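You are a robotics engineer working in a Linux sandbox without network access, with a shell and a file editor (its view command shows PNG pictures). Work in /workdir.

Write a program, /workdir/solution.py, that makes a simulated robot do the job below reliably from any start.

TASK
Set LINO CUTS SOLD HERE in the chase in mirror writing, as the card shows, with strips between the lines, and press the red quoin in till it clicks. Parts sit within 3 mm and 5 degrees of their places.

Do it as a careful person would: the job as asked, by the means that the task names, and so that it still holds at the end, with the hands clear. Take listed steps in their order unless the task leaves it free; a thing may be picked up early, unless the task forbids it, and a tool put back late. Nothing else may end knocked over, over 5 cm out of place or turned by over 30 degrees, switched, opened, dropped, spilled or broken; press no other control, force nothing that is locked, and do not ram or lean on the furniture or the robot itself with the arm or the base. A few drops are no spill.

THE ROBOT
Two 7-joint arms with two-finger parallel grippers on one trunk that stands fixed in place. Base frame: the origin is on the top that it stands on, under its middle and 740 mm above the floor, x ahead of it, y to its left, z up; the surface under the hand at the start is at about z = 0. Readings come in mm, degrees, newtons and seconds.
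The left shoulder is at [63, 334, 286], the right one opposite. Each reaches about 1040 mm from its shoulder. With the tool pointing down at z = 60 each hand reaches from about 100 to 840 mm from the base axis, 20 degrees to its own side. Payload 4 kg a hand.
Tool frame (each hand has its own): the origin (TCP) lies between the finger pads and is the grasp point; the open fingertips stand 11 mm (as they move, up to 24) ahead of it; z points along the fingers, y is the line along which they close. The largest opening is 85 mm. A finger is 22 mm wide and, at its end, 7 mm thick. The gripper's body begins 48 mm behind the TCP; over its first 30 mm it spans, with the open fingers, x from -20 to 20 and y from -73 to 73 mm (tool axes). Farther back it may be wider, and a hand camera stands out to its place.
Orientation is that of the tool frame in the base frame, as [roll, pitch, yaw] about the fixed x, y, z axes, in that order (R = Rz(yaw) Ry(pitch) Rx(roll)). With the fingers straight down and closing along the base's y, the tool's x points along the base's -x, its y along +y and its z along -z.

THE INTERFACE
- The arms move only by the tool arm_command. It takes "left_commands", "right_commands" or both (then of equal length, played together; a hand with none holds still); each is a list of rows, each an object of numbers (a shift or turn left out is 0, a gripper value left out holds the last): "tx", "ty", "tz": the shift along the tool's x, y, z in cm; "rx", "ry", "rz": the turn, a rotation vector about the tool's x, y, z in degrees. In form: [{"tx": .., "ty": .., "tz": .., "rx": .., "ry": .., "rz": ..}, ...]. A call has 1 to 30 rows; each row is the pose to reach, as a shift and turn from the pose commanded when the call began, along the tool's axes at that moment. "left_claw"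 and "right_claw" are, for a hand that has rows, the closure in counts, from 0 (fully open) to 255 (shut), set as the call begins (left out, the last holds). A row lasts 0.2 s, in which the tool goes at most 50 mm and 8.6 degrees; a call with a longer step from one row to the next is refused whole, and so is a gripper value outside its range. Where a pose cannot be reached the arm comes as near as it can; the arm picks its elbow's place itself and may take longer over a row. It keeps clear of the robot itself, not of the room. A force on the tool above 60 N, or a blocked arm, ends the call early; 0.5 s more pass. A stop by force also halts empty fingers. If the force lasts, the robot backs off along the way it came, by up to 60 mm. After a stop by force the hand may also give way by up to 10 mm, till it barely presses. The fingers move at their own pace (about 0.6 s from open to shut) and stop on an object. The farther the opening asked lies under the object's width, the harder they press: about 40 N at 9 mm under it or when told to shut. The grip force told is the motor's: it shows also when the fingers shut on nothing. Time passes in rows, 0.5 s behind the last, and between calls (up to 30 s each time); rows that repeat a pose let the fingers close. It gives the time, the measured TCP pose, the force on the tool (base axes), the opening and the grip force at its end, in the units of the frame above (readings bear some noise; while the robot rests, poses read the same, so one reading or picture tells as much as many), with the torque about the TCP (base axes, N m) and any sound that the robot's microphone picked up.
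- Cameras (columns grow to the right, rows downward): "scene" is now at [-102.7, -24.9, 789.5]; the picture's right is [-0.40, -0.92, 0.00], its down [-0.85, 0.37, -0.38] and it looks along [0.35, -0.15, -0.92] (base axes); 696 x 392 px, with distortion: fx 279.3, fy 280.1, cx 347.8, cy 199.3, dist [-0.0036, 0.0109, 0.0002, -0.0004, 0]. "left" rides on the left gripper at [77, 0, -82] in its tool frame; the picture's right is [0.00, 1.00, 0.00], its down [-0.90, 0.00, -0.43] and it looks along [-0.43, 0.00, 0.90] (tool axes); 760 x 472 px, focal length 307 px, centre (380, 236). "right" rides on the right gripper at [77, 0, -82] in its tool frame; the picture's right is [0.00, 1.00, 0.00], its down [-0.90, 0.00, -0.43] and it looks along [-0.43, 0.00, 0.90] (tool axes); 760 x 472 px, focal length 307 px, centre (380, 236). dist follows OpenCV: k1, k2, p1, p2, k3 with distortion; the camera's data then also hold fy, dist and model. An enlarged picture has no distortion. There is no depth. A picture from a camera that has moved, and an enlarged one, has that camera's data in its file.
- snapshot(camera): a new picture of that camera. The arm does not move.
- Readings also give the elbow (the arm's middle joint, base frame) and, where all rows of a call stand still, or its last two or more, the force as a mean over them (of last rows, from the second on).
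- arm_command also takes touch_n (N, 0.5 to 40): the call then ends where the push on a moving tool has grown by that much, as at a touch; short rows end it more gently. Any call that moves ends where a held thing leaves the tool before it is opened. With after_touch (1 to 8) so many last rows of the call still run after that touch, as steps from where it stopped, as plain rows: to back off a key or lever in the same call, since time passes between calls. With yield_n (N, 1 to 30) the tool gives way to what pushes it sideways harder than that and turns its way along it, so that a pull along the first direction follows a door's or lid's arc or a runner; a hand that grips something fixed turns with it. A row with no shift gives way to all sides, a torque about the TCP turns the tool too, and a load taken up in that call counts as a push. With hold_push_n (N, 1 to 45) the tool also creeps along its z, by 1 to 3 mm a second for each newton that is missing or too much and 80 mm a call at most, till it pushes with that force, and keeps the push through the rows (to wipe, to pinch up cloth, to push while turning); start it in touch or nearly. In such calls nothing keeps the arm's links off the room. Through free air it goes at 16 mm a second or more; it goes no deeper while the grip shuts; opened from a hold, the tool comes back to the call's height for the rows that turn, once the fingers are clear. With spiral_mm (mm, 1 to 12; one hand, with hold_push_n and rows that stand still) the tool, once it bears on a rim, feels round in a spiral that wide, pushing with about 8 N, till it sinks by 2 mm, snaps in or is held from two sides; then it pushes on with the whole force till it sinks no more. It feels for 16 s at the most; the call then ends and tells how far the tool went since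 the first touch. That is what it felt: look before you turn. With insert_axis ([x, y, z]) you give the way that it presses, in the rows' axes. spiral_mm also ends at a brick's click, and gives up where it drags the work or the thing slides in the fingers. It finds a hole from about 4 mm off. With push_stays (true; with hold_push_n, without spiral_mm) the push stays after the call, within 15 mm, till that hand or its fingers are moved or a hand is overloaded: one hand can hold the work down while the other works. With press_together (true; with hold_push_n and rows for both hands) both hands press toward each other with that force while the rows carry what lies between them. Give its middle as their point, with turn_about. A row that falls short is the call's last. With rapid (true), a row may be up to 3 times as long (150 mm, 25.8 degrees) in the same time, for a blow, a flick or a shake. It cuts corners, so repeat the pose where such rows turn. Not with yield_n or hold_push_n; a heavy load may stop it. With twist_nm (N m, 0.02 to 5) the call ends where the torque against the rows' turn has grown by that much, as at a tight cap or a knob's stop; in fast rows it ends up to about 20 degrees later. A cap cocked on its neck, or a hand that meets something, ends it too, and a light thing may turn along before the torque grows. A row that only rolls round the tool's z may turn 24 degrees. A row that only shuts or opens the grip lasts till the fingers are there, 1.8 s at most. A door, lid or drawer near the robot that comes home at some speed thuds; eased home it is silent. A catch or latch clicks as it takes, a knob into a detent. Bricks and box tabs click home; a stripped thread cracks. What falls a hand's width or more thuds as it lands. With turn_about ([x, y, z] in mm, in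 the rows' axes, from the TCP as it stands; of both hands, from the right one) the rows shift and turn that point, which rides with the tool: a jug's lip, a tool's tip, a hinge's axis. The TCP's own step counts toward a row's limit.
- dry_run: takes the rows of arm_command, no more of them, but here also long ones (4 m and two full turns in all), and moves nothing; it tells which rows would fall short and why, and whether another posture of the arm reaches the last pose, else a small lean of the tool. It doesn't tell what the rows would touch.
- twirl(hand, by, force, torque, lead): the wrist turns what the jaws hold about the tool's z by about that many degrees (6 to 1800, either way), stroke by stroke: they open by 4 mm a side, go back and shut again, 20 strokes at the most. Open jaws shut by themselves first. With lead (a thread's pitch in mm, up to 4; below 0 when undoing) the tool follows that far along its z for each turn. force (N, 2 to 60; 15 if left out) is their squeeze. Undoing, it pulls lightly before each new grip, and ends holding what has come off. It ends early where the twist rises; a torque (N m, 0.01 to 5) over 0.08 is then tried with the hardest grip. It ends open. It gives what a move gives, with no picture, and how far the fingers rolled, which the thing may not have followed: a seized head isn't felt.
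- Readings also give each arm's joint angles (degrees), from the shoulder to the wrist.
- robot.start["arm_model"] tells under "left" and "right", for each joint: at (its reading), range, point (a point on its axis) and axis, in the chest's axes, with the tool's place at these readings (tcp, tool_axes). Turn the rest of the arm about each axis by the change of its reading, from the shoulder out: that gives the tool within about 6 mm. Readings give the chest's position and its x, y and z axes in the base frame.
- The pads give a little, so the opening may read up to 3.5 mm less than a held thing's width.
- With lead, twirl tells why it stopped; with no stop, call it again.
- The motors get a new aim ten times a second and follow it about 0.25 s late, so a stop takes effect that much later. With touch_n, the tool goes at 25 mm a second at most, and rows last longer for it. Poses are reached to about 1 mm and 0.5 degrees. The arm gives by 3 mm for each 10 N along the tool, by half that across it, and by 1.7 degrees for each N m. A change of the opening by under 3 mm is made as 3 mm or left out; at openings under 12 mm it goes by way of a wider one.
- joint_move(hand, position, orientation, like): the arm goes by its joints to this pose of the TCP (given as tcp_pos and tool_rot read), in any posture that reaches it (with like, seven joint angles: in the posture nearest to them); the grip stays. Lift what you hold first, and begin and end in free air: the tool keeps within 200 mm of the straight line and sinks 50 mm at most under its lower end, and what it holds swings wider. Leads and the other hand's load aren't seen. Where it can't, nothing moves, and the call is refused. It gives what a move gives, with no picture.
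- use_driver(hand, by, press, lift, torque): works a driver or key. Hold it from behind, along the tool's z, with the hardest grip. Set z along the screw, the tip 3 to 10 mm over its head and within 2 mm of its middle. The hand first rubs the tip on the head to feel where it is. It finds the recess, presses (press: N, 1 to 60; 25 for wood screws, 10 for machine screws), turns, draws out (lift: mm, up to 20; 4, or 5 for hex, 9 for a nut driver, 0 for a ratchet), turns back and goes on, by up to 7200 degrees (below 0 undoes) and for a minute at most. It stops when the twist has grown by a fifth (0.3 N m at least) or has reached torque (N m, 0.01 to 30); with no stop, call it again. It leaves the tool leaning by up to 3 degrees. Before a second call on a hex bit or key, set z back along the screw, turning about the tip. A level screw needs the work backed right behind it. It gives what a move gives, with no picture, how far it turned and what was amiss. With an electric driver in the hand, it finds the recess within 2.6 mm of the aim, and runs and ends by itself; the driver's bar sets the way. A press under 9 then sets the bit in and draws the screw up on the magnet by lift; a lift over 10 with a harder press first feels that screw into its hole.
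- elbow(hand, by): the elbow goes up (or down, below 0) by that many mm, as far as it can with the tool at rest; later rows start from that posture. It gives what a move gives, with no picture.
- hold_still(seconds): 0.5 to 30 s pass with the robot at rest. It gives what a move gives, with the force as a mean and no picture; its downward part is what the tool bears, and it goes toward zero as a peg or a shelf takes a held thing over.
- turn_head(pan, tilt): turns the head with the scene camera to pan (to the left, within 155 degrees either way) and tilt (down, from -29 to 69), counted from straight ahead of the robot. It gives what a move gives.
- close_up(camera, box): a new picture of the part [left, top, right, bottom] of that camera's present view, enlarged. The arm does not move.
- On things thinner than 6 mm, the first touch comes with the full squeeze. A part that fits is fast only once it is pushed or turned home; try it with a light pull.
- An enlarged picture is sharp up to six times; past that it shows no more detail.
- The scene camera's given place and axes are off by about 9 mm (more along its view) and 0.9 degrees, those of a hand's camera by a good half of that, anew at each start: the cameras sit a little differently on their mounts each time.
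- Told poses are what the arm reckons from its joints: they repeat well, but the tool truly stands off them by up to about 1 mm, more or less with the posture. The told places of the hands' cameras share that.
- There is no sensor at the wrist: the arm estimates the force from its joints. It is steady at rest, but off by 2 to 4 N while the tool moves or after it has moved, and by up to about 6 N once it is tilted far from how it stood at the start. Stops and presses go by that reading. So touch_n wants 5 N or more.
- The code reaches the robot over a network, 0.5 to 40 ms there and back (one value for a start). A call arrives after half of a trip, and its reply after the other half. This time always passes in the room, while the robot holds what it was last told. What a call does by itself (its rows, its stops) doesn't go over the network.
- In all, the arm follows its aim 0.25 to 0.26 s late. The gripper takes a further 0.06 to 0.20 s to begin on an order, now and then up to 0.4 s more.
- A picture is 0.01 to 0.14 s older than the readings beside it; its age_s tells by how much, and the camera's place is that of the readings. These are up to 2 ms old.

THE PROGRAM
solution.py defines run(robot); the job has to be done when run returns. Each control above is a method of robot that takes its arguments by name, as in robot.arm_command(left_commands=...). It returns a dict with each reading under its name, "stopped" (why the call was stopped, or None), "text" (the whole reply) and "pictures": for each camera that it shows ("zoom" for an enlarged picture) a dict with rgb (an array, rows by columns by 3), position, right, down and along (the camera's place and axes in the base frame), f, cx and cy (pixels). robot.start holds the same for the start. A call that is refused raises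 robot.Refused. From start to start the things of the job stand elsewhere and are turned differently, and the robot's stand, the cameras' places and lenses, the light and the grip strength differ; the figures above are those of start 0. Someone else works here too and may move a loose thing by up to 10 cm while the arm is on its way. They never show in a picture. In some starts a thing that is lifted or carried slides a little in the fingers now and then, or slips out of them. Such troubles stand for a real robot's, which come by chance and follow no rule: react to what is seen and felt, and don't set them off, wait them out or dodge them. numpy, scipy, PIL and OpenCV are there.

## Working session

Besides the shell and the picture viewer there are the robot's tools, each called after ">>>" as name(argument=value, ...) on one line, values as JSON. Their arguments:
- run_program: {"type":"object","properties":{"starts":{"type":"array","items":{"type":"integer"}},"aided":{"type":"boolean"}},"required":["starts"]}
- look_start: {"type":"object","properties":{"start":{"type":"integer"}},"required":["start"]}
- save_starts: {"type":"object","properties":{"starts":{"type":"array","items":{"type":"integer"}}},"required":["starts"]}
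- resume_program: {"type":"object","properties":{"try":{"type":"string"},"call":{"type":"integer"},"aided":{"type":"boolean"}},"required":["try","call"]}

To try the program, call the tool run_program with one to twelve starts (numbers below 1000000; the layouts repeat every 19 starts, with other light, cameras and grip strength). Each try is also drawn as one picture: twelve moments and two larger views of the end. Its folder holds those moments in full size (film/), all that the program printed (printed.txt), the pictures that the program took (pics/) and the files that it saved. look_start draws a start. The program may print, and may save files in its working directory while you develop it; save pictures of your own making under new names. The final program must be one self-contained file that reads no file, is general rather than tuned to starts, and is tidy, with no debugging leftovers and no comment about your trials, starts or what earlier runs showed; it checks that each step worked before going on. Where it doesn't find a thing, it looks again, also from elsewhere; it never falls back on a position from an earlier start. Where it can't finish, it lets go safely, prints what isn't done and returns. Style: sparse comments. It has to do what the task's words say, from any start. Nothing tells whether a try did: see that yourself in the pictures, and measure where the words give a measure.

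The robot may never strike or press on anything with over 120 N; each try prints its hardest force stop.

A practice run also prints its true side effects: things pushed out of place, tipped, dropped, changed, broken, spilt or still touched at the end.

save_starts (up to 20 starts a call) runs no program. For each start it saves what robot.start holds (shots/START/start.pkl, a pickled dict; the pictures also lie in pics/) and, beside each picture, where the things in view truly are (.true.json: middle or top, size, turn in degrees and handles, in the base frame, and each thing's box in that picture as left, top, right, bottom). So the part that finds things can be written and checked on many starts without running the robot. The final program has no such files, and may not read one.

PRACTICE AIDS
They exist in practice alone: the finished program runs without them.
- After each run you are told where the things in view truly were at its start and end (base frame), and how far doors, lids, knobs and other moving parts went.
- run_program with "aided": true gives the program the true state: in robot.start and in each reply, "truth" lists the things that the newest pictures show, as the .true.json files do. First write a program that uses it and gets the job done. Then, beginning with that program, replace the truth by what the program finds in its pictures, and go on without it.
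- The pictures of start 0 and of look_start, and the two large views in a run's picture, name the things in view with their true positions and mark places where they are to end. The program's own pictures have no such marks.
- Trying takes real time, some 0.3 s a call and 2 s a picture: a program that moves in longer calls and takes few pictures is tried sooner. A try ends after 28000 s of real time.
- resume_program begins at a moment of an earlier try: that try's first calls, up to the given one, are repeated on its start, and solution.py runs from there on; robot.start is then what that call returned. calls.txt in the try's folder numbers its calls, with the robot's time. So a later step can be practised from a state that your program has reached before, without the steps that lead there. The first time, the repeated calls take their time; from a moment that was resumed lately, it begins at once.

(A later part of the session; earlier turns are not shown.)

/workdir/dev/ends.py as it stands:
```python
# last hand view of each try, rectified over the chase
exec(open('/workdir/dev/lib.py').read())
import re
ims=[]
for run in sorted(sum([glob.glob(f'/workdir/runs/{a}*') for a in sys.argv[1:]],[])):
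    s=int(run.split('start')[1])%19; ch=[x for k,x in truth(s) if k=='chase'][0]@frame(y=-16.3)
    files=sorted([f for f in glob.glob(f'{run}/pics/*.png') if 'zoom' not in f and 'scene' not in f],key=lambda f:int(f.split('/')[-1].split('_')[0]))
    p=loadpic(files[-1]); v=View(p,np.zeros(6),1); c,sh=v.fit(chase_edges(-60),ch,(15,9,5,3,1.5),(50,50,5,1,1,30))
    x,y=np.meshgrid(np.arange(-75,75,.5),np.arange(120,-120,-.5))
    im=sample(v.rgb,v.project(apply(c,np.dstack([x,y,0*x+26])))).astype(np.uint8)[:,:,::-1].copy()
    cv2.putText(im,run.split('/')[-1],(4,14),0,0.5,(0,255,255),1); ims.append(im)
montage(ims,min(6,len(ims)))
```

>>> run_program(starts=[104,107,111,112,113,114,115,116,117,118,123,126])

```text
start 104: the program ran to its end; ended at 1057 s after 624 calls; force stops 0; side effects: none; picture: runs/029_start104/film.png
truly, at the start (base frame, mm): type chase middle [496.0, 28.0, 9.0], turned 10.0 degrees; letter l block middle [569.0, -187.0, 12.0], turned 107.0 degrees; letter i block middle [715.0, 83.0, 12.0], turned -42.0 degrees; letter n block middle [326.0, -133.0, 12.0], turned -122.0 degrees; letter o block middle [917.0, 71.0, 12.0], turned -129.0 degrees; spacing strip middle [340.0, 65.0, 6.0], turned -7.0 degrees; letter c block middle [279.0, 228.0, 12.0], turned -105.0 degrees; letter u block middle [290.0, 133.0, 12.0], turned 136.0 degrees; letter t block middle [808.0, -107.0, 12.0], turned -39.0 degrees; letter s block middle [123.0, 48.0, 12.0], turned -132.0 degrees; spacing strip middle [162.0, 93.0, 6.0], turned 1.0 degrees; letter s block middle [298.0, -39.0, 12.0], turned 113.0 degrees; letter o block middle [660.0, 60.0, 12.0], turned -180.0 degrees; letter l block middle [640.0, -161.0, 12.0], turned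 149.0 degrees; letter d block middle [728.0, -88.0, 12.0], turned 61.0 degrees; spacing strip middle [681.0, -11.0, 6.0], turned 34.0 degrees
truly, at the end (base frame, mm): type chase middle [496.0, 29.0, 9.0], turned 10.0 degrees; letter l block middle [523.0, 99.0, 18.0], turned 10.0 degrees; letter i block middle [503.0, 95.0, 18.0], turned -170.0 degrees; letter n block middle [480.0, 91.0, 18.0], turned -170.0 degrees; letter o block middle [515.0, 4.0, 18.0], turned 10.0 degrees; spacing strip middle [489.0, 69.0, 12.0], turned -170.0 degrees; letter c block middle [530.0, 53.0, 18.0], turned 10.0 degrees; letter u block middle [504.0, 49.0, 18.0], turned 10.0 degrees; letter t block middle [478.0, 44.0, 18.0], turned 10.0 degrees; letter s block middle [540.0, 8.0, 18.0], turned -170.0 degrees; spacing strip middle [497.0, 24.0, 12.0], turned 10.0 degrees; letter s block middle [455.0, 40.0, 18.0], turned -170.0 degrees; letter o block middle [449.0, 86.0, 18.0], turned -170.0 degrees; letter l block middle [489.0, -1.0, 18.0], turned 10.0 degrees; letter d block middle [465.0, -5.0, 18.0], turned 10.0 degrees; spacing strip middle [505.0, -21.0, 12.0], turned 10.0 degrees
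Done: the lines are set and the quoin has clicked in.
calls 624, 865 s

start 107: the program ran to its end; ended at 1025 s after 602 calls; force stops 0; side effects: none; picture: runs/029_start107/film.png
truly, at the start (base frame, mm): type chase middle [501.0, 19.0, 9.0], turned 0.0 degrees; letter l block middle [891.0, 101.0, 12.0], turned 2.0 degrees; letter i block middle [668.0, 120.0, 12.0], turned 86.0 degrees; letter n block middle [432.0, -225.0, 12.0], turned 87.0 degrees; letter o block middle [871.0, -107.0, 12.0], turned -73.0 degrees; spacing strip middle [349.0, 42.0, 6.0], turned -173.0 degrees; letter c block middle [182.0, -88.0, 12.0], turned -91.0 degrees; letter u block middle [245.0, 56.0, 12.0], turned 94.0 degrees; letter t block middle [730.0, -84.0, 12.0], turned 14.0 degrees; letter s block middle [455.0, -146.0, 12.0], turned -13.0 degrees; spacing strip middle [215.0, -25.0, 6.0], turned -33.0 degrees; letter s block middle [190.0, 56.0, 12.0], turned 135.0 degrees; letter o block middle [614.0, -127.0, 12.0], turned -174.0 degrees; letter l block middle [292.0, -16.0, 12.0], turned 164.0 degrees; letter d block middle [600.0, -43.0, 12.0], turned -100.0 degrees; spacing strip middle [664.0, 50.0, 6.0], turned 12.0 degrees
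truly, at the end (base frame, mm): type chase middle [501.0, 19.0, 9.0], turned 0.0 degrees; letter l block middle [489.0, -9.0, 18.0], turned 0.0 degrees; letter i block middle [519.0, 83.0, 18.0], turned 0.0 degrees; letter n block middle [495.0, 83.0, 18.0], turned 0.0 degrees; letter o block middle [515.0, -9.0, 18.0], turned -180.0 degrees; spacing strip middle [501.0, 60.0, 12.0], turned -180.0 degrees; letter c block middle [539.0, 37.0, 18.0], turned 0.0 degrees; letter u block middle [512.0, 37.0, 18.0], turned 0.0 degrees; letter t block middle [486.0, 37.0, 18.0], turned 0.0 degrees; letter s block middle [461.0, 37.0, 18.0], turned -180.0 degrees; spacing strip middle [501.0, 14.0, 12.0], turned -180.0 degrees; letter s block middle [540.0, -9.0, 18.0], turned -180.0 degrees; letter o block middle [465.0, 83.0, 18.0], turned -180.0 degrees; letter l block middle [539.0, 83.0, 18.0], turned 0.0 degrees; letter d block middle [464.0, -9.0, 18.0], turned 0.0 degrees; spacing strip middle [501.0, -32.0, 12.0], turned 0.0 degrees
Done: the lines are set and the quoin has clicked in.
calls 602, 820 s

start 111: the program ran to its end; ended at 1195 s after 650 calls; force stops 0; side effects: none; picture: runs/029_start111/film.png
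truly, at the start (base frame, mm): type chase middle [321.0, 138.0, 9.0], turned -97.0 degrees; letter l block middle [190.0, -42.0, 12.0], turned 82.0 degrees; letter i block middle [230.0, -139.0, 12.0], turned 22.0 degrees; letter n block middle [288.0, 293.0, 12.0], turned 9.0 degrees; letter o block middle [315.0, -339.0, 12.0], turned 2.0 degrees; spacing strip middle [360.0, 318.0, 6.0], turned -100.0 degrees; letter c block middle [307.0, 464.0, 12.0], turned -170.0 degrees; letter u block middle [459.0, 261.0, 12.0], turned -40.0 degrees; letter t block middle [188.0, -193.0, 12.0], turned -129.0 degrees; spacing strip middle [437.0, 434.0, 6.0], turned 55.0 degrees; letter s block middle [321.0, 403.0, 12.0], turned -71.0 degrees; letter o block middle [117.0, -139.0, 12.0], turned -111.0 degrees; letter l block middle [285.0, -31.0, 12.0], turned -18.0 degrees; letter d block middle [370.0, -292.0, 12.0], turned -179.0 degrees; spacing strip middle [432.0, -38.0, 6.0], turned 177.0 degrees; letter h block middle [234.0, 363.0, 12.0], turned -91.0 degrees
truly, at the end (base frame, mm): type chase middle [321.0, 138.0, 9.0], turned -97.0 degrees; letter l block middle [295.0, 153.0, 18.0], turned -97.0 degrees; letter i block middle [383.0, 112.0, 18.0], turned -97.0 degrees; letter n block middle [385.0, 136.0, 18.0], turned -97.0 degrees; letter o block middle [389.0, 167.0, 18.0], turned 83.0 degrees; spacing strip middle [270.0, 143.0, 12.0], turned 83.0 degrees; letter c block middle [335.0, 98.0, 18.0], turned -97.0 degrees; letter u block middle [338.0, 125.0, 18.0], turned -97.0 degrees; letter t block middle [341.0, 151.0, 18.0], turned -97.0 degrees; letter s block middle [289.0, 102.0, 18.0], turned -97.0 degrees; spacing strip middle [316.0,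 138.0, 12.0], turned -97.0 degrees; letter s block middle [343.0, 175.0, 18.0], turned 83.0 degrees; letter o block middle [292.0, 127.0, 18.0], turned 83.0 degrees; letter l block middle [380.0, 93.0, 18.0], turned -97.0 degrees; letter d block middle [298.0, 178.0, 18.0], turned -97.0 degrees; spacing strip middle [362.0, 134.0, 12.0], turned -97.0 degrees
Trying again: the E slipped out of the fingers.
Done: the lines are set and the quoin has clicked in.
calls 650, 944 s

start 112: the program ran to its end; ended at 1001 s after 586 calls; force stops 0; side effects: none; picture: runs/029_start112/film.png
truly, at the start (base frame, mm): type chase middle [500.0, 16.0, 9.0], turned 0.0 degrees; letter l block middle [734.0, 116.0, 12.0], turned 24.0 degrees; letter i block middle [816.0, -104.0, 12.0], turned 167.0 degrees; letter n block middle [237.0, 188.0, 12.0], turned -61.0 degrees; letter o block middle [628.0, -135.0, 12.0], turned -157.0 degrees; spacing strip middle [363.0, 97.0, 6.0], turned 10.0 degrees; letter c block middle [322.0, -243.0, 12.0], turned 109.0 degrees; letter u block middle [156.0, -78.0, 12.0], turned -80.0 degrees; letter t block middle [933.0, -63.0, 12.0], turned 95.0 degrees; letter s block middle [252.0, 111.0, 12.0], turned 151.0 degrees; spacing strip middle [246.0, -26.0, 6.0], turned -69.0 degrees; letter s block middle [507.0, -205.0, 12.0], turned 21.0 degrees; letter o block middle [681.0, -36.0, 12.0], turned -80.0 degrees; letter l block middle [344.0, -161.0, 12.0], turned 46.0 degrees; letter d block middle [747.0, -63.0, 12.0], turned -102.0 degrees; spacing strip middle [630.0, 58.0, 6.0], turned -31.0 degrees
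truly, at the end (base frame, mm): type chase middle [500.0, 16.0, 9.0], turned 0.0 degrees; letter l block middle [489.0, -11.0, 18.0], turned 0.0 degrees; letter i block middle [519.0, 81.0, 18.0], turned 0.0 degrees; letter n block middle [495.0, 81.0, 18.0], turned -180.0 degrees; letter o block middle [465.0, 81.0, 18.0], turned -180.0 degrees; spacing strip middle [501.0, 58.0, 12.0], turned 0.0 degrees; letter c block middle [538.0, 35.0, 18.0], turned 0.0 degrees; letter u block middle [512.0, 35.0, 18.0], turned 0.0 degrees; letter t block middle [485.0, 35.0, 18.0], turned 0.0 degrees; letter s block middle [540.0, -11.0, 18.0], turned 0.0 degrees; spacing strip middle [501.0, 12.0, 12.0], turned -180.0 degrees; letter s block middle [462.0, 35.0, 18.0], turned 0.0 degrees; letter o block middle [515.0, -11.0, 18.0], turned -180.0 degrees; letter l block middle [539.0, 81.0, 18.0], turned 0.0 degrees; letter d block middle [463.0, -11.0, 18.0], turned 0.0 degrees; spacing strip middle [500.0, -34.0, 12.0], turned -180.0 degrees
Done: the lines are set and the quoin has clicked in.
calls 586, 812 s

start 113: the program ran to its end; ended at 1577 s after 964 calls; force stops 0; side effects: none; picture: runs/029_start113/film.png
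truly, at the start (base frame, mm): type chase middle [300.0, -41.0, 9.0], turned -54.0 degrees; letter l block middle [304.0, -367.0, 12.0], turned 47.0 degrees; letter i block middle [508.0, -237.0, 12.0], turned 117.0 degrees; letter n block middle [108.0, -170.0, 12.0], turned -142.0 degrees; letter o block middle [392.0, -455.0, 12.0], turned 97.0 degrees; spacing strip middle [223.0, 96.0, 6.0], turned -45.0 degrees; letter c block middle [80.0, -44.0, 12.0], turned -56.0 degrees; letter u block middle [180.0, 51.0, 12.0], turned -132.0 degrees; letter t block middle [483.0, -78.0, 12.0], turned 82.0 degrees; letter s block middle [107.0, 91.0, 12.0], turned -49.0 degrees; spacing strip middle [179.0, 214.0, 6.0], turned -134.0 degrees; letter s block middle [14.0, 113.0, 12.0], turned -101.0 degrees; letter o block middle [607.0, -175.0, 12.0], turned 57.0 degrees; letter l block middle [342.0, -234.0, 12.0], turned -28.0 degrees; letter d block middle [354.0, -298.0, 12.0], turned 136.0 degrees; spacing strip middle [464.0, -156.0, 6.0], turned -39.0 degrees
truly, at the end (base frame, mm): type chase middle [300.0, -41.0, 9.0], turned -54.0 degrees; letter l block middle [271.0, -47.0, 18.0], turned -54.0 degrees; letter i block middle [363.0, -18.0, 18.0], turned -54.0 degrees; letter n block middle [349.0, 2.0, 18.0], turned 126.0 degrees; letter o block middle [286.0, -69.0, 18.0], turned -54.0 degrees; spacing strip middle [297.0, -44.0, 12.0], turned 126.0 degrees; letter c block middle [337.0, -61.0, 18.0], turned -54.0 degrees; letter u block middle [322.0, -39.0, 18.0], turned -54.0 degrees; letter t block middle [306.0, -18.0, 18.0], turned -54.0 degrees; letter s block middle [292.0, 1.0, 18.0], turned 126.0 degrees; spacing strip middle [259.0, -70.0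, 12.0], turned 126.0 degrees; letter s block middle [301.0, -89.0, 18.0], turned 126.0 degrees; letter o block middle [331.0, 26.0, 18.0], turned -54.0 degrees; letter l block middle [375.0, -34.0, 18.0], turned -54.0 degrees; letter d block middle [256.0, -27.0, 18.0], turned -54.0 degrees; spacing strip middle [334.0, -17.0, 12.0], turned 126.0 degrees
Trying again: the right hand was stopped on its way: fell short.
Trying again: the right hand was stopped on its way: fell short.
Trying again: the right hand was stopped on its way: fell short.
Done: the lines are set and the quoin has clicked in.
calls 964, 1307 s

start 114: the program ran to its end; ended at 1045 s after 566 calls; force stops 0; side effects: none; picture: runs/029_start114/film.png
truly, at the start (base frame, mm): type chase middle [247.0, -77.0, 9.0], turned -95.0 degrees; letter l block middle [176.0, -346.0, 12.0], turned -63.0 degrees; letter i block middle [137.0, -196.0, 12.0], turned 11.0 degrees; letter n block middle [124.0, 182.0, 12.0], turned -32.0 degrees; letter o block middle [290.0, -315.0, 12.0], turned -100.0 degrees; spacing strip middle [322.0, 67.0, 6.0], turned 34.0 degrees; letter c block middle [187.0, 132.0, 12.0], turned -141.0 degrees; letter u block middle [247.0, 195.0, 12.0], turned 163.0 degrees; letter t block middle [353.0, -313.0, 12.0], turned -9.0 degrees; letter s block middle [300.0, 253.0, 12.0], turned -160.0 degrees; spacing strip middle [381.0, 151.0, 6.0], turned -170.0 degrees; letter s block middle [178.0, 75.0, 12.0], turned -136.0 degrees; letter o block middle [488.0, -319.0, 12.0], turned 8.0 degrees; letter l block middle [243.0, -437.0, 12.0], turned 101.0 degrees; letter d block middle [314.0, -370.0, 12.0], turned -176.0 degrees; spacing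 strip middle [391.0, -228.0, 6.0], turned -62.0 degrees
truly, at the end (base frame, mm): type chase middle [247.0, -77.0, 9.0], turned -95.0 degrees; letter l block middle [308.0, -121.0, 18.0], turned -95.0 degrees; letter i block middle [309.0, -101.0, 18.0], turned 85.0 degrees; letter n block middle [311.0, -77.0, 18.0], turned 85.0 degrees; letter o block middle [314.0, -46.0, 18.0], turned 85.0 degrees; spacing strip middle [242.0, -77.0, 12.0], turned -95.0 degrees; letter c block middle [262.0, -116.0, 18.0], turned -95.0 degrees; letter u block middle [264.0, -90.0, 18.0], turned -95.0 degrees; letter t block middle [266.0, -63.0, 18.0], turned -95.0 degrees; letter s block middle [216.0, -114.0, 18.0], turned 85.0 degrees; spacing strip middle [196.0, -72.0, 12.0], turned 85.0 degrees; letter s block middle [268.0, -40.0, 18.0], turned 85.0 degrees; letter o block middle [218.0, -89.0, 18.0], turned -95.0 degrees; letter l block middle [220.0, -63.0, 18.0], turned -95.0 degrees; letter d block middle [222.0, -38.0, 18.0], turned -95.0 degrees; spacing strip middle [288.0, -81.0, 12.0], turned -95.0 degrees
Done: the lines are set and the quoin has clicked in.
calls 566, 896 s

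start 115: the program ran to its end; ended at 1121 s after 610 calls; force stops 0; side effects: none; picture: runs/029_start115/film.png
truly, at the start (base frame, mm): type chase middle [323.0, 96.0, 9.0], turned 91.0 degrees; letter l block middle [227.0, 324.0, 12.0], turned 35.0 degrees; letter i block middle [433.0, -51.0, 12.0], turned -5.0 degrees; letter n block middle [425.0, 336.0, 12.0], turned 13.0 degrees; letter o block middle [212.0, -244.0, 12.0], turned 71.0 degrees; spacing strip middle [347.0, 273.0, 6.0], turned -112.0 degrees; letter c block middle [65.0, 203.0, 12.0], turned 103.0 degrees; letter u block middle [425.0, 419.0, 12.0], turned 140.0 degrees; letter t block middle [160.0, 127.0, 12.0], turned -85.0 degrees; letter s block middle [148.0, 226.0, 12.0], turned 73.0 degrees; spacing strip middle [355.0, 432.0, 6.0], turned -75.0 degrees; letter s block middle [197.0, -3.0, 12.0], turned -165.0 degrees; letter o block middle [145.0, -20.0, 12.0], turned -158.0 degrees; letter l block middle [458.0, -120.0, 12.0], turned -24.0 degrees; letter d block middle [435.0, -210.0, 12.0], turned -37.0 degrees; spacing strip middle [335.0, -63.0, 6.0], turned -100.0 degrees
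truly, at the end (base frame, mm): type chase middle [329.0, 66.0, 9.0], turned 91.0 degrees; letter l block middle [264.0, 103.0, 18.0], turned 91.0 degrees; letter i block middle [264.0, 83.0, 18.0], turned -89.0 degrees; letter n block middle [265.0, 58.0, 18.0], turned 91.0 degrees; letter o block middle [265.0, 28.0, 18.0], turned 91.0 degrees; spacing strip middle [334.0, 66.0, 12.0], turned -89.0 degrees; letter c block middle [310.0, 103.0, 18.0], turned 91.0 degrees; letter u block middle [310.0, 77.0, 18.0], turned 91.0 degrees; letter t block middle [311.0, 50.0, 18.0], turned 91.0 degrees; letter s block middle [356.0, 106.0, 18.0], turned 91.0 degrees; spacing strip middle [380.0, 68.0, 12.0], turned -89.0 degrees; letter s block middle [311.0, 27.0, 18.0], turned -89.0 degrees; letter o block middle [356.0, 81.0, 18.0], turned -89.0 degrees; letter l block middle [357.0, 55.0, 18.0], turned 91.0 degrees; letter d block middle [357.0, 30.0, 18.0], turned 91.0 degrees; spacing strip middle [288.0, 65.0, 12.0], turned -89.0 degrees
Trying again: the chase was moved while it was measured.
Done: the lines are set and the quoin has clicked in.
calls 610, 908 s

start 116: the program ran to its end; ended at 1118 s after 650 calls; force stops 0; side effects: none; picture: runs/029_start116/film.png
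truly, at the start (base frame, mm): type chase middle [507.0, 3.0, 9.0], turned -1.0 degrees; letter l block middle [632.0, 167.0, 12.0], turned 145.0 degrees; letter i block middle [713.0, -114.0, 12.0], turned -79.0 degrees; letter n block middle [344.0, -52.0, 12.0], turned -114.0 degrees; letter o block middle [734.0, -189.0, 12.0], turned 120.0 degrees; spacing strip middle [367.0, 68.0, 6.0], turned 11.0 degrees; letter c block middle [371.0, 144.0, 12.0], turned 125.0 degrees; letter u block middle [366.0, 9.0, 12.0], turned 147.0 degrees; letter t block middle [662.0, -155.0, 12.0], turned -171.0 degrees; letter s block middle [270.0, -6.0, 12.0], turned 120.0 degrees; spacing strip middle [156.0, 107.0, 6.0], turned 136.0 degrees; letter s block middle [238.0, -74.0, 12.0], turned -12.0 degrees; letter o block middle [892.0, 84.0, 12.0], turned 157.0 degrees; letter l block middle [788.0, 1.0, 12.0], turned 15.0 degrees; letter d block middle [644.0, 24.0, 12.0], turned 34.0 degrees; spacing strip middle [647.0, 91.0, 6.0], turned 19.0 degrees
truly, at the end (base frame, mm): type chase middle [507.0, 3.0, 9.0], turned -1.0 degrees; letter l block middle [547.0, 66.0, 18.0], turned -1.0 degrees; letter i block middle [527.0, 67.0, 18.0], turned 179.0 degrees; letter n block middle [503.0, 67.0, 18.0], turned 179.0 degrees; letter o block middle [473.0, 68.0, 18.0], turned -1.0 degrees; spacing strip middle [508.0, 44.0, 12.0], turned -1.0 degrees; letter c block middle [545.0, 20.0, 18.0], turned -1.0 degrees; letter u block middle [519.0, 21.0, 18.0], turned -1.0 degrees; letter t block middle [492.0, 21.0, 18.0], turned -1.0 degrees; letter s block middle [468.0, 22.0, 18.0], turned 179.0 degrees; spacing strip middle [507.0, -2.0, 12.0], turned -1.0 degrees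; letter s block middle [546.0, -26.0, 18.0], turned 179.0 degrees; letter o block middle [520.0, -25.0, 18.0], turned -1.0 degrees; letter l block middle [494.0, -25.0, 18.0], turned -1.0 degrees; letter d block middle [469.0, -24.0, 18.0], turned -1.0 degrees; spacing strip middle [506.0, -48.0, 12.0], turned -1.0 degrees
Done: the lines are set and the quoin has clicked in.
calls 650, 908 s

start 117: the program ran to its end; ended at 1315 s after 665 calls; force stops 0; side effects: none; picture: runs/029_start117/film.png
truly, at the start (base frame, mm): type chase middle [329.0, -248.0, 9.0], turned -90.0 degrees; letter n block middle [147.0, -66.0, 12.0], turned 152.0 degrees; letter o block middle [435.0, -381.0, 12.0], turned -89.0 degrees; spacing strip middle [420.0, -92.0, 6.0], turned 97.0 degrees; letter c block middle [331.0, -117.0, 12.0], turned 22.0 degrees; letter u block middle [176.0, 75.0, 12.0], turned -164.0 degrees; letter t block middle [88.0, -618.0, 12.0], turned 79.0 degrees; letter s block middle [186.0, 6.0, 12.0], turned -165.0 degrees; spacing strip middle [376.0, 38.0, 6.0], turned -120.0 degrees; letter s block middle [113.0, -178.0, 12.0], turned -134.0 degrees; letter o block middle [244.0, -430.0, 12.0], turned -86.0 degrees; letter d block middle [347.0, -506.0, 12.0], turned -78.0 degrees; spacing strip middle [287.0, -353.0, 6.0], turned -163.0 degrees; letter h block middle [149.0, -283.0, 12.0], turned -88.0 degrees; letter r block middle [252.0, -82.0, 12.0], turned -62.0 degrees; letter e block middle [459.0, 98.0, 12.0], turned -126.0 degrees
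truly, at the end (base frame, mm): type chase middle [329.0, -248.0, 9.0], turned -90.0 degrees; letter l block middle [301.0, -236.0, 18.0], turned -90.0 degrees; letter i block middle [393.0, -266.0, 18.0], turned 90.0 degrees; letter n block middle [393.0, -242.0, 18.0], turned -90.0 degrees; letter o block middle [393.0, -212.0, 18.0], turned 90.0 degrees; spacing strip middle [370.0, -248.0, 12.0], turned 90.0 degrees; letter c block middle [348.0, -286.0, 18.0], turned -90.0 degrees; letter u block middle [347.0, -259.0, 18.0], turned -90.0 degrees; letter t block middle [347.0, -233.0, 18.0], turned -90.0 degrees; letter s block middle [347.0, -209.0, 18.0], turned -90.0 degrees; spacing strip middle [324.0, -248.0, 12.0], turned 90.0 degrees; letter s block middle [302.0, -287.0, 18.0], turned 90.0 degrees; letter o block middle [301.0, -262.0, 18.0], turned 90.0 degrees; letter l block middle [394.0, -286.0, 18.0], turned -90.0 degrees; letter d block middle [301.0, -211.0, 18.0], turned -90.0 degrees; spacing strip middle [278.0, -249.0, 12.0], turned 90.0 degrees
Done: the lines are set and the quoin has clicked in.
calls 665, 1073 s

start 118: the program ran to its end; ended at 1159 s after 626 calls; force stops 0; side effects: none; picture: runs/029_start118/film.png
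truly, at the start (base frame, mm): type chase middle [281.0, -199.0, 9.0], turned -84.0 degrees; letter l block middle [275.0, -497.0, 12.0], turned -170.0 degrees; letter i block middle [236.0, -311.0, 12.0], turned -159.0 degrees; letter n block middle [195.0, -55.0, 12.0], turned 144.0 degrees; letter o block middle [412.0, -449.0, 12.0], turned -82.0 degrees; spacing strip middle [376.0, -40.0, 6.0], turned -101.0 degrees; letter c block middle [97.0, -7.0, 12.0], turned 1.0 degrees; letter u block middle [285.0, -82.0, 12.0], turned -117.0 degrees; letter t block middle [425.0, -314.0, 12.0], turned 56.0 degrees; letter s block middle [272.0, 120.0, 12.0], turned 13.0 degrees; spacing strip middle [351.0, 142.0, 6.0], turned -76.0 degrees; letter s block middle [150.0, 171.0, 12.0], turned 81.0 degrees; letter o block middle [380.0, -525.0, 12.0], turned 176.0 degrees; letter l block middle [265.0, -574.0, 12.0], turned 140.0 degrees; letter d block middle [288.0, -341.0, 12.0], turned -129.0 degrees; spacing strip middle [344.0, -344.0, 6.0], turned -81.0 degrees
truly, at the end (base frame, mm): type chase middle [281.0, -199.0, 9.0], turned -84.0 degrees; letter l block middle [252.0, -190.0, 18.0], turned -84.0 degrees; letter i block middle [347.0, -211.0, 18.0], turned 96.0 degrees; letter n block middle [344.0, -187.0, 18.0], turned -84.0 degrees; letter o block middle [341.0, -157.0, 18.0], turned -84.0 degrees; spacing strip middle [322.0, -195.0, 12.0], turned 96.0 degrees; letter c block middle [303.0, -235.0, 18.0], turned -84.0 degrees; letter u block middle [300.0, -209.0, 18.0], turned -84.0 degrees; letter t block middle [298.0, -182.0, 18.0], turned -84.0 degrees; letter s block middle [295.0, -159.0, 18.0], turned -84.0 degrees; spacing strip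 middle [276.0, -200.0, 12.0], turned -84.0 degrees; letter s block middle [257.0, -241.0, 18.0], turned 96.0 degrees; letter o block middle [255.0, -216.0, 18.0], turned 96.0 degrees; letter l block middle [349.0, -231.0, 18.0], turned -84.0 degrees; letter d block middle [250.0, -165.0, 18.0], turned -84.0 degrees; spacing strip middle [231.0, -204.0, 12.0], turned 96.0 degrees
Done: the lines are set and the quoin has clicked in.
calls 626, 917 s

start 123: the program ran to its end; ended at 1222 s after 713 calls; force stops 0; side effects: none; picture: runs/029_start123/film.png
truly, at the start (base frame, mm): type chase middle [496.0, 28.0, 9.0], turned 10.0 degrees; letter l block middle [569.0, -187.0, 12.0], turned 107.0 degrees; letter i block middle [715.0, 83.0, 12.0], turned -42.0 degrees; letter n block middle [326.0, -133.0, 12.0], turned -122.0 degrees; letter o block middle [917.0, 71.0, 12.0], turned -129.0 degrees; spacing strip middle [340.0, 65.0, 6.0], turned -7.0 degrees; letter c block middle [279.0, 228.0, 12.0], turned -105.0 degrees; letter u block middle [290.0, 133.0, 12.0], turned 136.0 degrees; letter t block middle [808.0, -107.0, 12.0], turned -39.0 degrees; letter s block middle [123.0, 48.0, 12.0], turned -132.0 degrees; spacing strip middle [162.0, 93.0, 6.0], turned 1.0 degrees; letter s block middle [298.0, -39.0, 12.0], turned 113.0 degrees; letter o block middle [660.0, 60.0, 12.0], turned -180.0 degrees; letter l block middle [640.0, -161.0, 12.0], turned 149.0 degrees; letter d block middle [728.0, -88.0, 12.0], turned 61.0 degrees; spacing strip middle [681.0, -11.0, 6.0], turned 34.0 degrees
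truly, at the end (base frame, mm): type chase middle [496.0, 29.0, 9.0], turned 10.0 degrees; letter l block middle [523.0, 99.0, 18.0], turned 10.0 degrees; letter i block middle [503.0, 95.0, 18.0], turned -170.0 degrees; letter n block middle [479.0, 91.0, 18.0], turned -170.0 degrees; letter o block middle [515.0, 4.0, 18.0], turned -170.0 degrees; spacing strip middle [505.0, -21.0, 12.0], turned -170.0 degrees; letter c block middle [530.0, 53.0, 18.0], turned 10.0 degrees; letter u block middle [504.0, 49.0, 18.0], turned 10.0 degrees; letter t block middle [478.0, 44.0, 18.0], turned 10.0 degrees; letter s block middle [540.0, 8.0, 18.0], turned -170.0 degrees; spacing strip middle [489.0, 69.0, 12.0], turned 10.0 degrees; letter s block middle [455.0, 40.0, 18.0], turned -170.0 degrees; letter o block middle [450.0, 86.0, 18.0], turned -170.0 degrees; letter l block middle [489.0, -1.0, 18.0], turned 10.0 degrees; letter d block middle [465.0, -5.0, 18.0], turned 10.0 degrees; spacing strip middle [497.0, 24.0, 12.0], turned 10.0 degrees
Done: the lines are set and the quoin has clicked in.
calls 713, 990 s

start 126: the program ran to its end; ended at 1628 s after 942 calls; force stops 0; side effects: none; picture: runs/029_start126/film.png
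truly, at the start (base frame, mm): type chase middle [501.0, 19.0, 9.0], turned 0.0 degrees; letter l block middle [891.0, 101.0, 12.0], turned 2.0 degrees; letter i block middle [668.0, 120.0, 12.0], turned 86.0 degrees; letter n block middle [432.0, -225.0, 12.0], turned 87.0 degrees; letter o block middle [871.0, -107.0, 12.0], turned -73.0 degrees; spacing strip middle [349.0, 42.0, 6.0], turned -173.0 degrees; letter c block middle [182.0, -88.0, 12.0], turned -91.0 degrees; letter u block middle [245.0, 56.0, 12.0], turned 94.0 degrees; letter t block middle [730.0, -84.0, 12.0], turned 14.0 degrees; letter s block middle [455.0, -146.0, 12.0], turned -13.0 degrees; spacing strip middle [215.0, -25.0, 6.0], turned -33.0 degrees; letter s block middle [190.0, 56.0, 12.0], turned 135.0 degrees; letter o block middle [614.0, -127.0, 12.0], turned -174.0 degrees; letter l block middle [292.0, -16.0, 12.0], turned 164.0 degrees; letter d block middle [600.0, -43.0, 12.0], turned -100.0 degrees; spacing strip middle [664.0, 50.0, 6.0], turned 12.0 degrees
truly, at the end (base frame, mm): type chase middle [501.0, 19.0, 9.0], turned 0.0 degrees; letter l block middle [489.0, -9.0, 18.0], turned 0.0 degrees; letter i block middle [519.0, 83.0, 18.0], turned 0.0 degrees; letter n block middle [495.0, 83.0, 18.0], turned 0.0 degrees; letter o block middle [515.0, -9.0, 18.0], turned -180.0 degrees; spacing strip middle [501.0, 60.0, 12.0], turned -180.0 degrees; letter c block middle [539.0, 37.0, 18.0], turned 0.0 degrees; letter u block middle [512.0, 37.0, 18.0], turned 0.0 degrees; letter t block middle [486.0, 37.0, 18.0], turned 0.0 degrees; letter s block middle [462.0, 37.0, 18.0], turned -180.0 degrees; spacing strip middle [501.0, 14.0, 12.0], turned -180.0 degrees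; letter s block middle [540.0, -9.0, 18.0], turned -180.0 degrees; letter o block middle [465.0, 83.0, 18.0], turned -180.0 degrees; letter l block middle [539.0, 83.0, 18.0], turned 0.0 degrees; letter d block middle [464.0, -9.0, 18.0], turned 0.0 degrees; spacing strip middle [501.0, -32.0, 12.0], turned 0.0 degrees
Trying again: the C slipped out of the fingers.
Trying again: the H slipped out of the fingers.
Trying again: the quoin slipped out of the fingers.
Trying again: the quoin slipped out of the fingers.
Done: the lines are set and the quoin has clicked in.
calls 942, 1272 s
```

```bash
cd /workdir; python3 dev/ends.py 029; grep -n "Trying\|TROUBLE\|fell" runs/029_start113/log.txt | head -20; cat dev/sl.sh; cat dev/debug.py
```

```text
377:[368 469s] PRINT Trying again: the right hand was stopped on its way: fell short.
412:[393 508s] PRINT Trying again: the right hand was stopped on its way: fell short.
451:[422 551s] PRINT Trying again: the right hand was stopped on its way: fell short.
# sl.sh run from to : short log
awk -v a=$2 -v b=$3 '{n=substr($1,2)+0; if(n>=a && n<=b) print}' /workdir/runs/$1/log.txt | grep -vE "^\[[0-9]+ [0-9]+s\]     |look_around (left|right|scene)|empty_hand|take_stock $|put_down $|identify_stray wood \[ *-[78]" | sed -E 's/ [A-Za-z]+\(-?[0-9]+,-?[0-9]+,-?[0-9]+\)//g; s/ +/ /g; s/\[([0-9]+) [0-9]+s\]/\1/' | cut -c1-${4:-170}
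import time, pickle, traceback
np.set_printoptions(suppress=True, precision=2, linewidth=200)
_LOG = open('log.txt', 'w'); _N = [0]; _T0 = time.time(); _POSES = {}
def log(*a): print(f'[{_N[0]} {time.time()-_T0:.0f}s]', *a, file=_LOG, flush=True)
class _Robot:
    def __init__(s, r): s.r = r; s.start = r.start; s.Refused = r.Refused; s.truth = r.start.get('truth')
    def __getattr__(s, name):
        def call(**kw):
            _N[0] += 1
            reply = getattr(s.r, name)(**kw)
            if reply.get('truth'): s.truth = reply['truth']
            if name in ('snapshot', 'close_up'): _POSES[_N[0]] = (name, kw, {k: v for k, v in reply.items() if k not in ('pictures', 'text')})
            extra = {k: v for k, v in reply.items() if not k.startswith(('left', 'right', 'chest', 'head', 'stopped in')) and k not in ('text', 'pictures', 'clock', 'truth') and v}
            if name in ('elbow', 'joint_move'): log('   ', name, np.round(reply[kw['hand']+'_joint angles']).astype(int), reply[kw['hand']+'_tcp_pos'], extra or '')
            if name == 'arm_command':
                h = 'left' if 'left_commands' in kw else 'right'
                log('   ', h[0], len(kw[h+'_commands']), {k: v for k, v in kw.items() if 'commands' not in k} or '', reply[h+'_tcp_pos'], reply[h+'_tool_rot'], 'F', reply[h+'_contact_force'], 'gap', reply[h+'_finger_gap'], 'q', np.round(reply[h+'_joint angles']).astype(int), extra or '')
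            return reply
        return call
def _trace(cls, name, show=lambda *a, **k: '', after=lambda r, *a, **k: ''):
    f = getattr(cls, name)
    def g(*a, **k):
        log(name, show(*a, **k))
        r = f(*a, **k)
        t = after(r, *a, **k)
        if t: log(name, '->', t)
        return r
    setattr(cls, name, g)
def _p(pose): return np.r_[pose[:3, 3], yaw_of(pose)].round(1)
def _parts(job): return ' '.join(f'{p.kind}({p.pose[0,3]:.0f},{p.pose[1,3]:.0f},{yaw_of(p.pose):.0f}{'' if p.stands_on_table() else ',z%.0f,s%.0f' % (p.pose[2,3], slant(p.pose))})' for p in job.room.loose)
_trace(Job, 'calibrate_hand', lambda j, a: a.side, lambda r, j, a: f'{a.camera.fix} {_p(j.room.chase)} {r}')
_trace(Job, 'get_bearings', after=lambda r, j: f'scene {j.scene.fix} boards { {k: _p(v) for k, v in j.room.boards.items()} } wall {_p(j.room.wall)}')
_trace(Job, 'look_around', lambda j, c: c.name, lambda r, j, c: f'{len(j.room.loose)} {_parts(j)} unclear {[p[:2].round().tolist() for p in j.unclear]}')
_trace(Job, 'search', lambda j: j.missing())
_trace(Job, 'find_card')
_trace(Job, 'survey', lambda j, p: f'{p.kind} {p.middle()} slant {slant(p.pose):.0f}', lambda r, j, p: f'{j.room.loose[-1].kind} {j.room.loose[-1].middle()} slant {slant(j.room.loose[-1].pose):.0f} z {j.room.loose[-1].pose[:3,2]}' if j.room.loose else 'none')
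_trace(Job, 'fetch', lambda j, p: p[0].kind)
_trace(Job, 'approach', lambda j, a, g: f'{a.side} {g.part.kind} {_p(g.part.pose)} tool {state_of(g.part.pose @ g.pose).round()} open {g.opening}', lambda r, j, a, g: f'{r} {_p(g.part.pose)} slant {slant(g.part.pose):.1f}')
_trace(Job, 'put_down', after=lambda r, j, a, p: f'{_p(j.room.loose[-1].pose)} slant {slant(j.room.loose[-1].pose):.0f}')
_trace(Job, 'take_stock', after=lambda r, j: f'done {len(j.room.done)}')
_trace(Job, 'identify_stray', lambda j, v, n, p: f'{n} {p}', lambda r, *a: r and f'{r.kind} {_p(r.pose)} slant {slant(r.pose):.1f}')
_trace(Job, 'place', lambda j, a, s, *r: s.kind)
_trace(Job, 'empty_hand')
_fit = View.fit; _SH = []; _FITS = []; _sits = sits_at
def sits_at(view, kind, place):
    _FITS.clear(); r = _sits(view, kind, place); p, s = max(_FITS, key=lambda f: f[1], default=(place, 0)); log('  SET', kind, untwist(relative(place, p))[[0, 1, 5]], round(s, 2), '' if r else 'NO'); return r
def _logged_fit(self, edges, pose, reaches, freedom=LEVEL):
    r = _fit(self, edges, pose, reaches, freedom); _SH.append(float(r[1]))
    who = traceback.extract_stack(limit=2)[0].name
    if who == 'sits_at' or traceback.extract_stack(limit=3)[0].name == 'sits_at': _FITS.append(r)
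    if who in ('see_chase',) and reaches[0] <= 2 and r[1] < 0.68: log('  fit', who, reaches, untwist(relative(pose, r[0])), round(r[1], 2))
    return r
View.fit = _logged_fit
_held = Arm.see_held
def _seen(self):
    before = self.held.pose.copy(); first = self.seen is None
    try: _held(self)
    finally: log('  HELD', 'first' if first else 'later', self.held.kind, untwist(relative(before, self.held.pose)), [round(x, 2) for x in _SH[-(1 if first else 8):]])
Arm.see_held = _seen
_print = print
def print(*a, **k):
    if 'file' not in k: log('PRINT', *a)
    _print(*a, **k)
_run = run
def run(robot):
    try: _run(_Robot(robot))
    finally: pickle.dump(_POSES, open('poses.pkl', 'wb'))
    _print(f'calls {_N[0]}, {time.time()-_T0:.0f} s')
```

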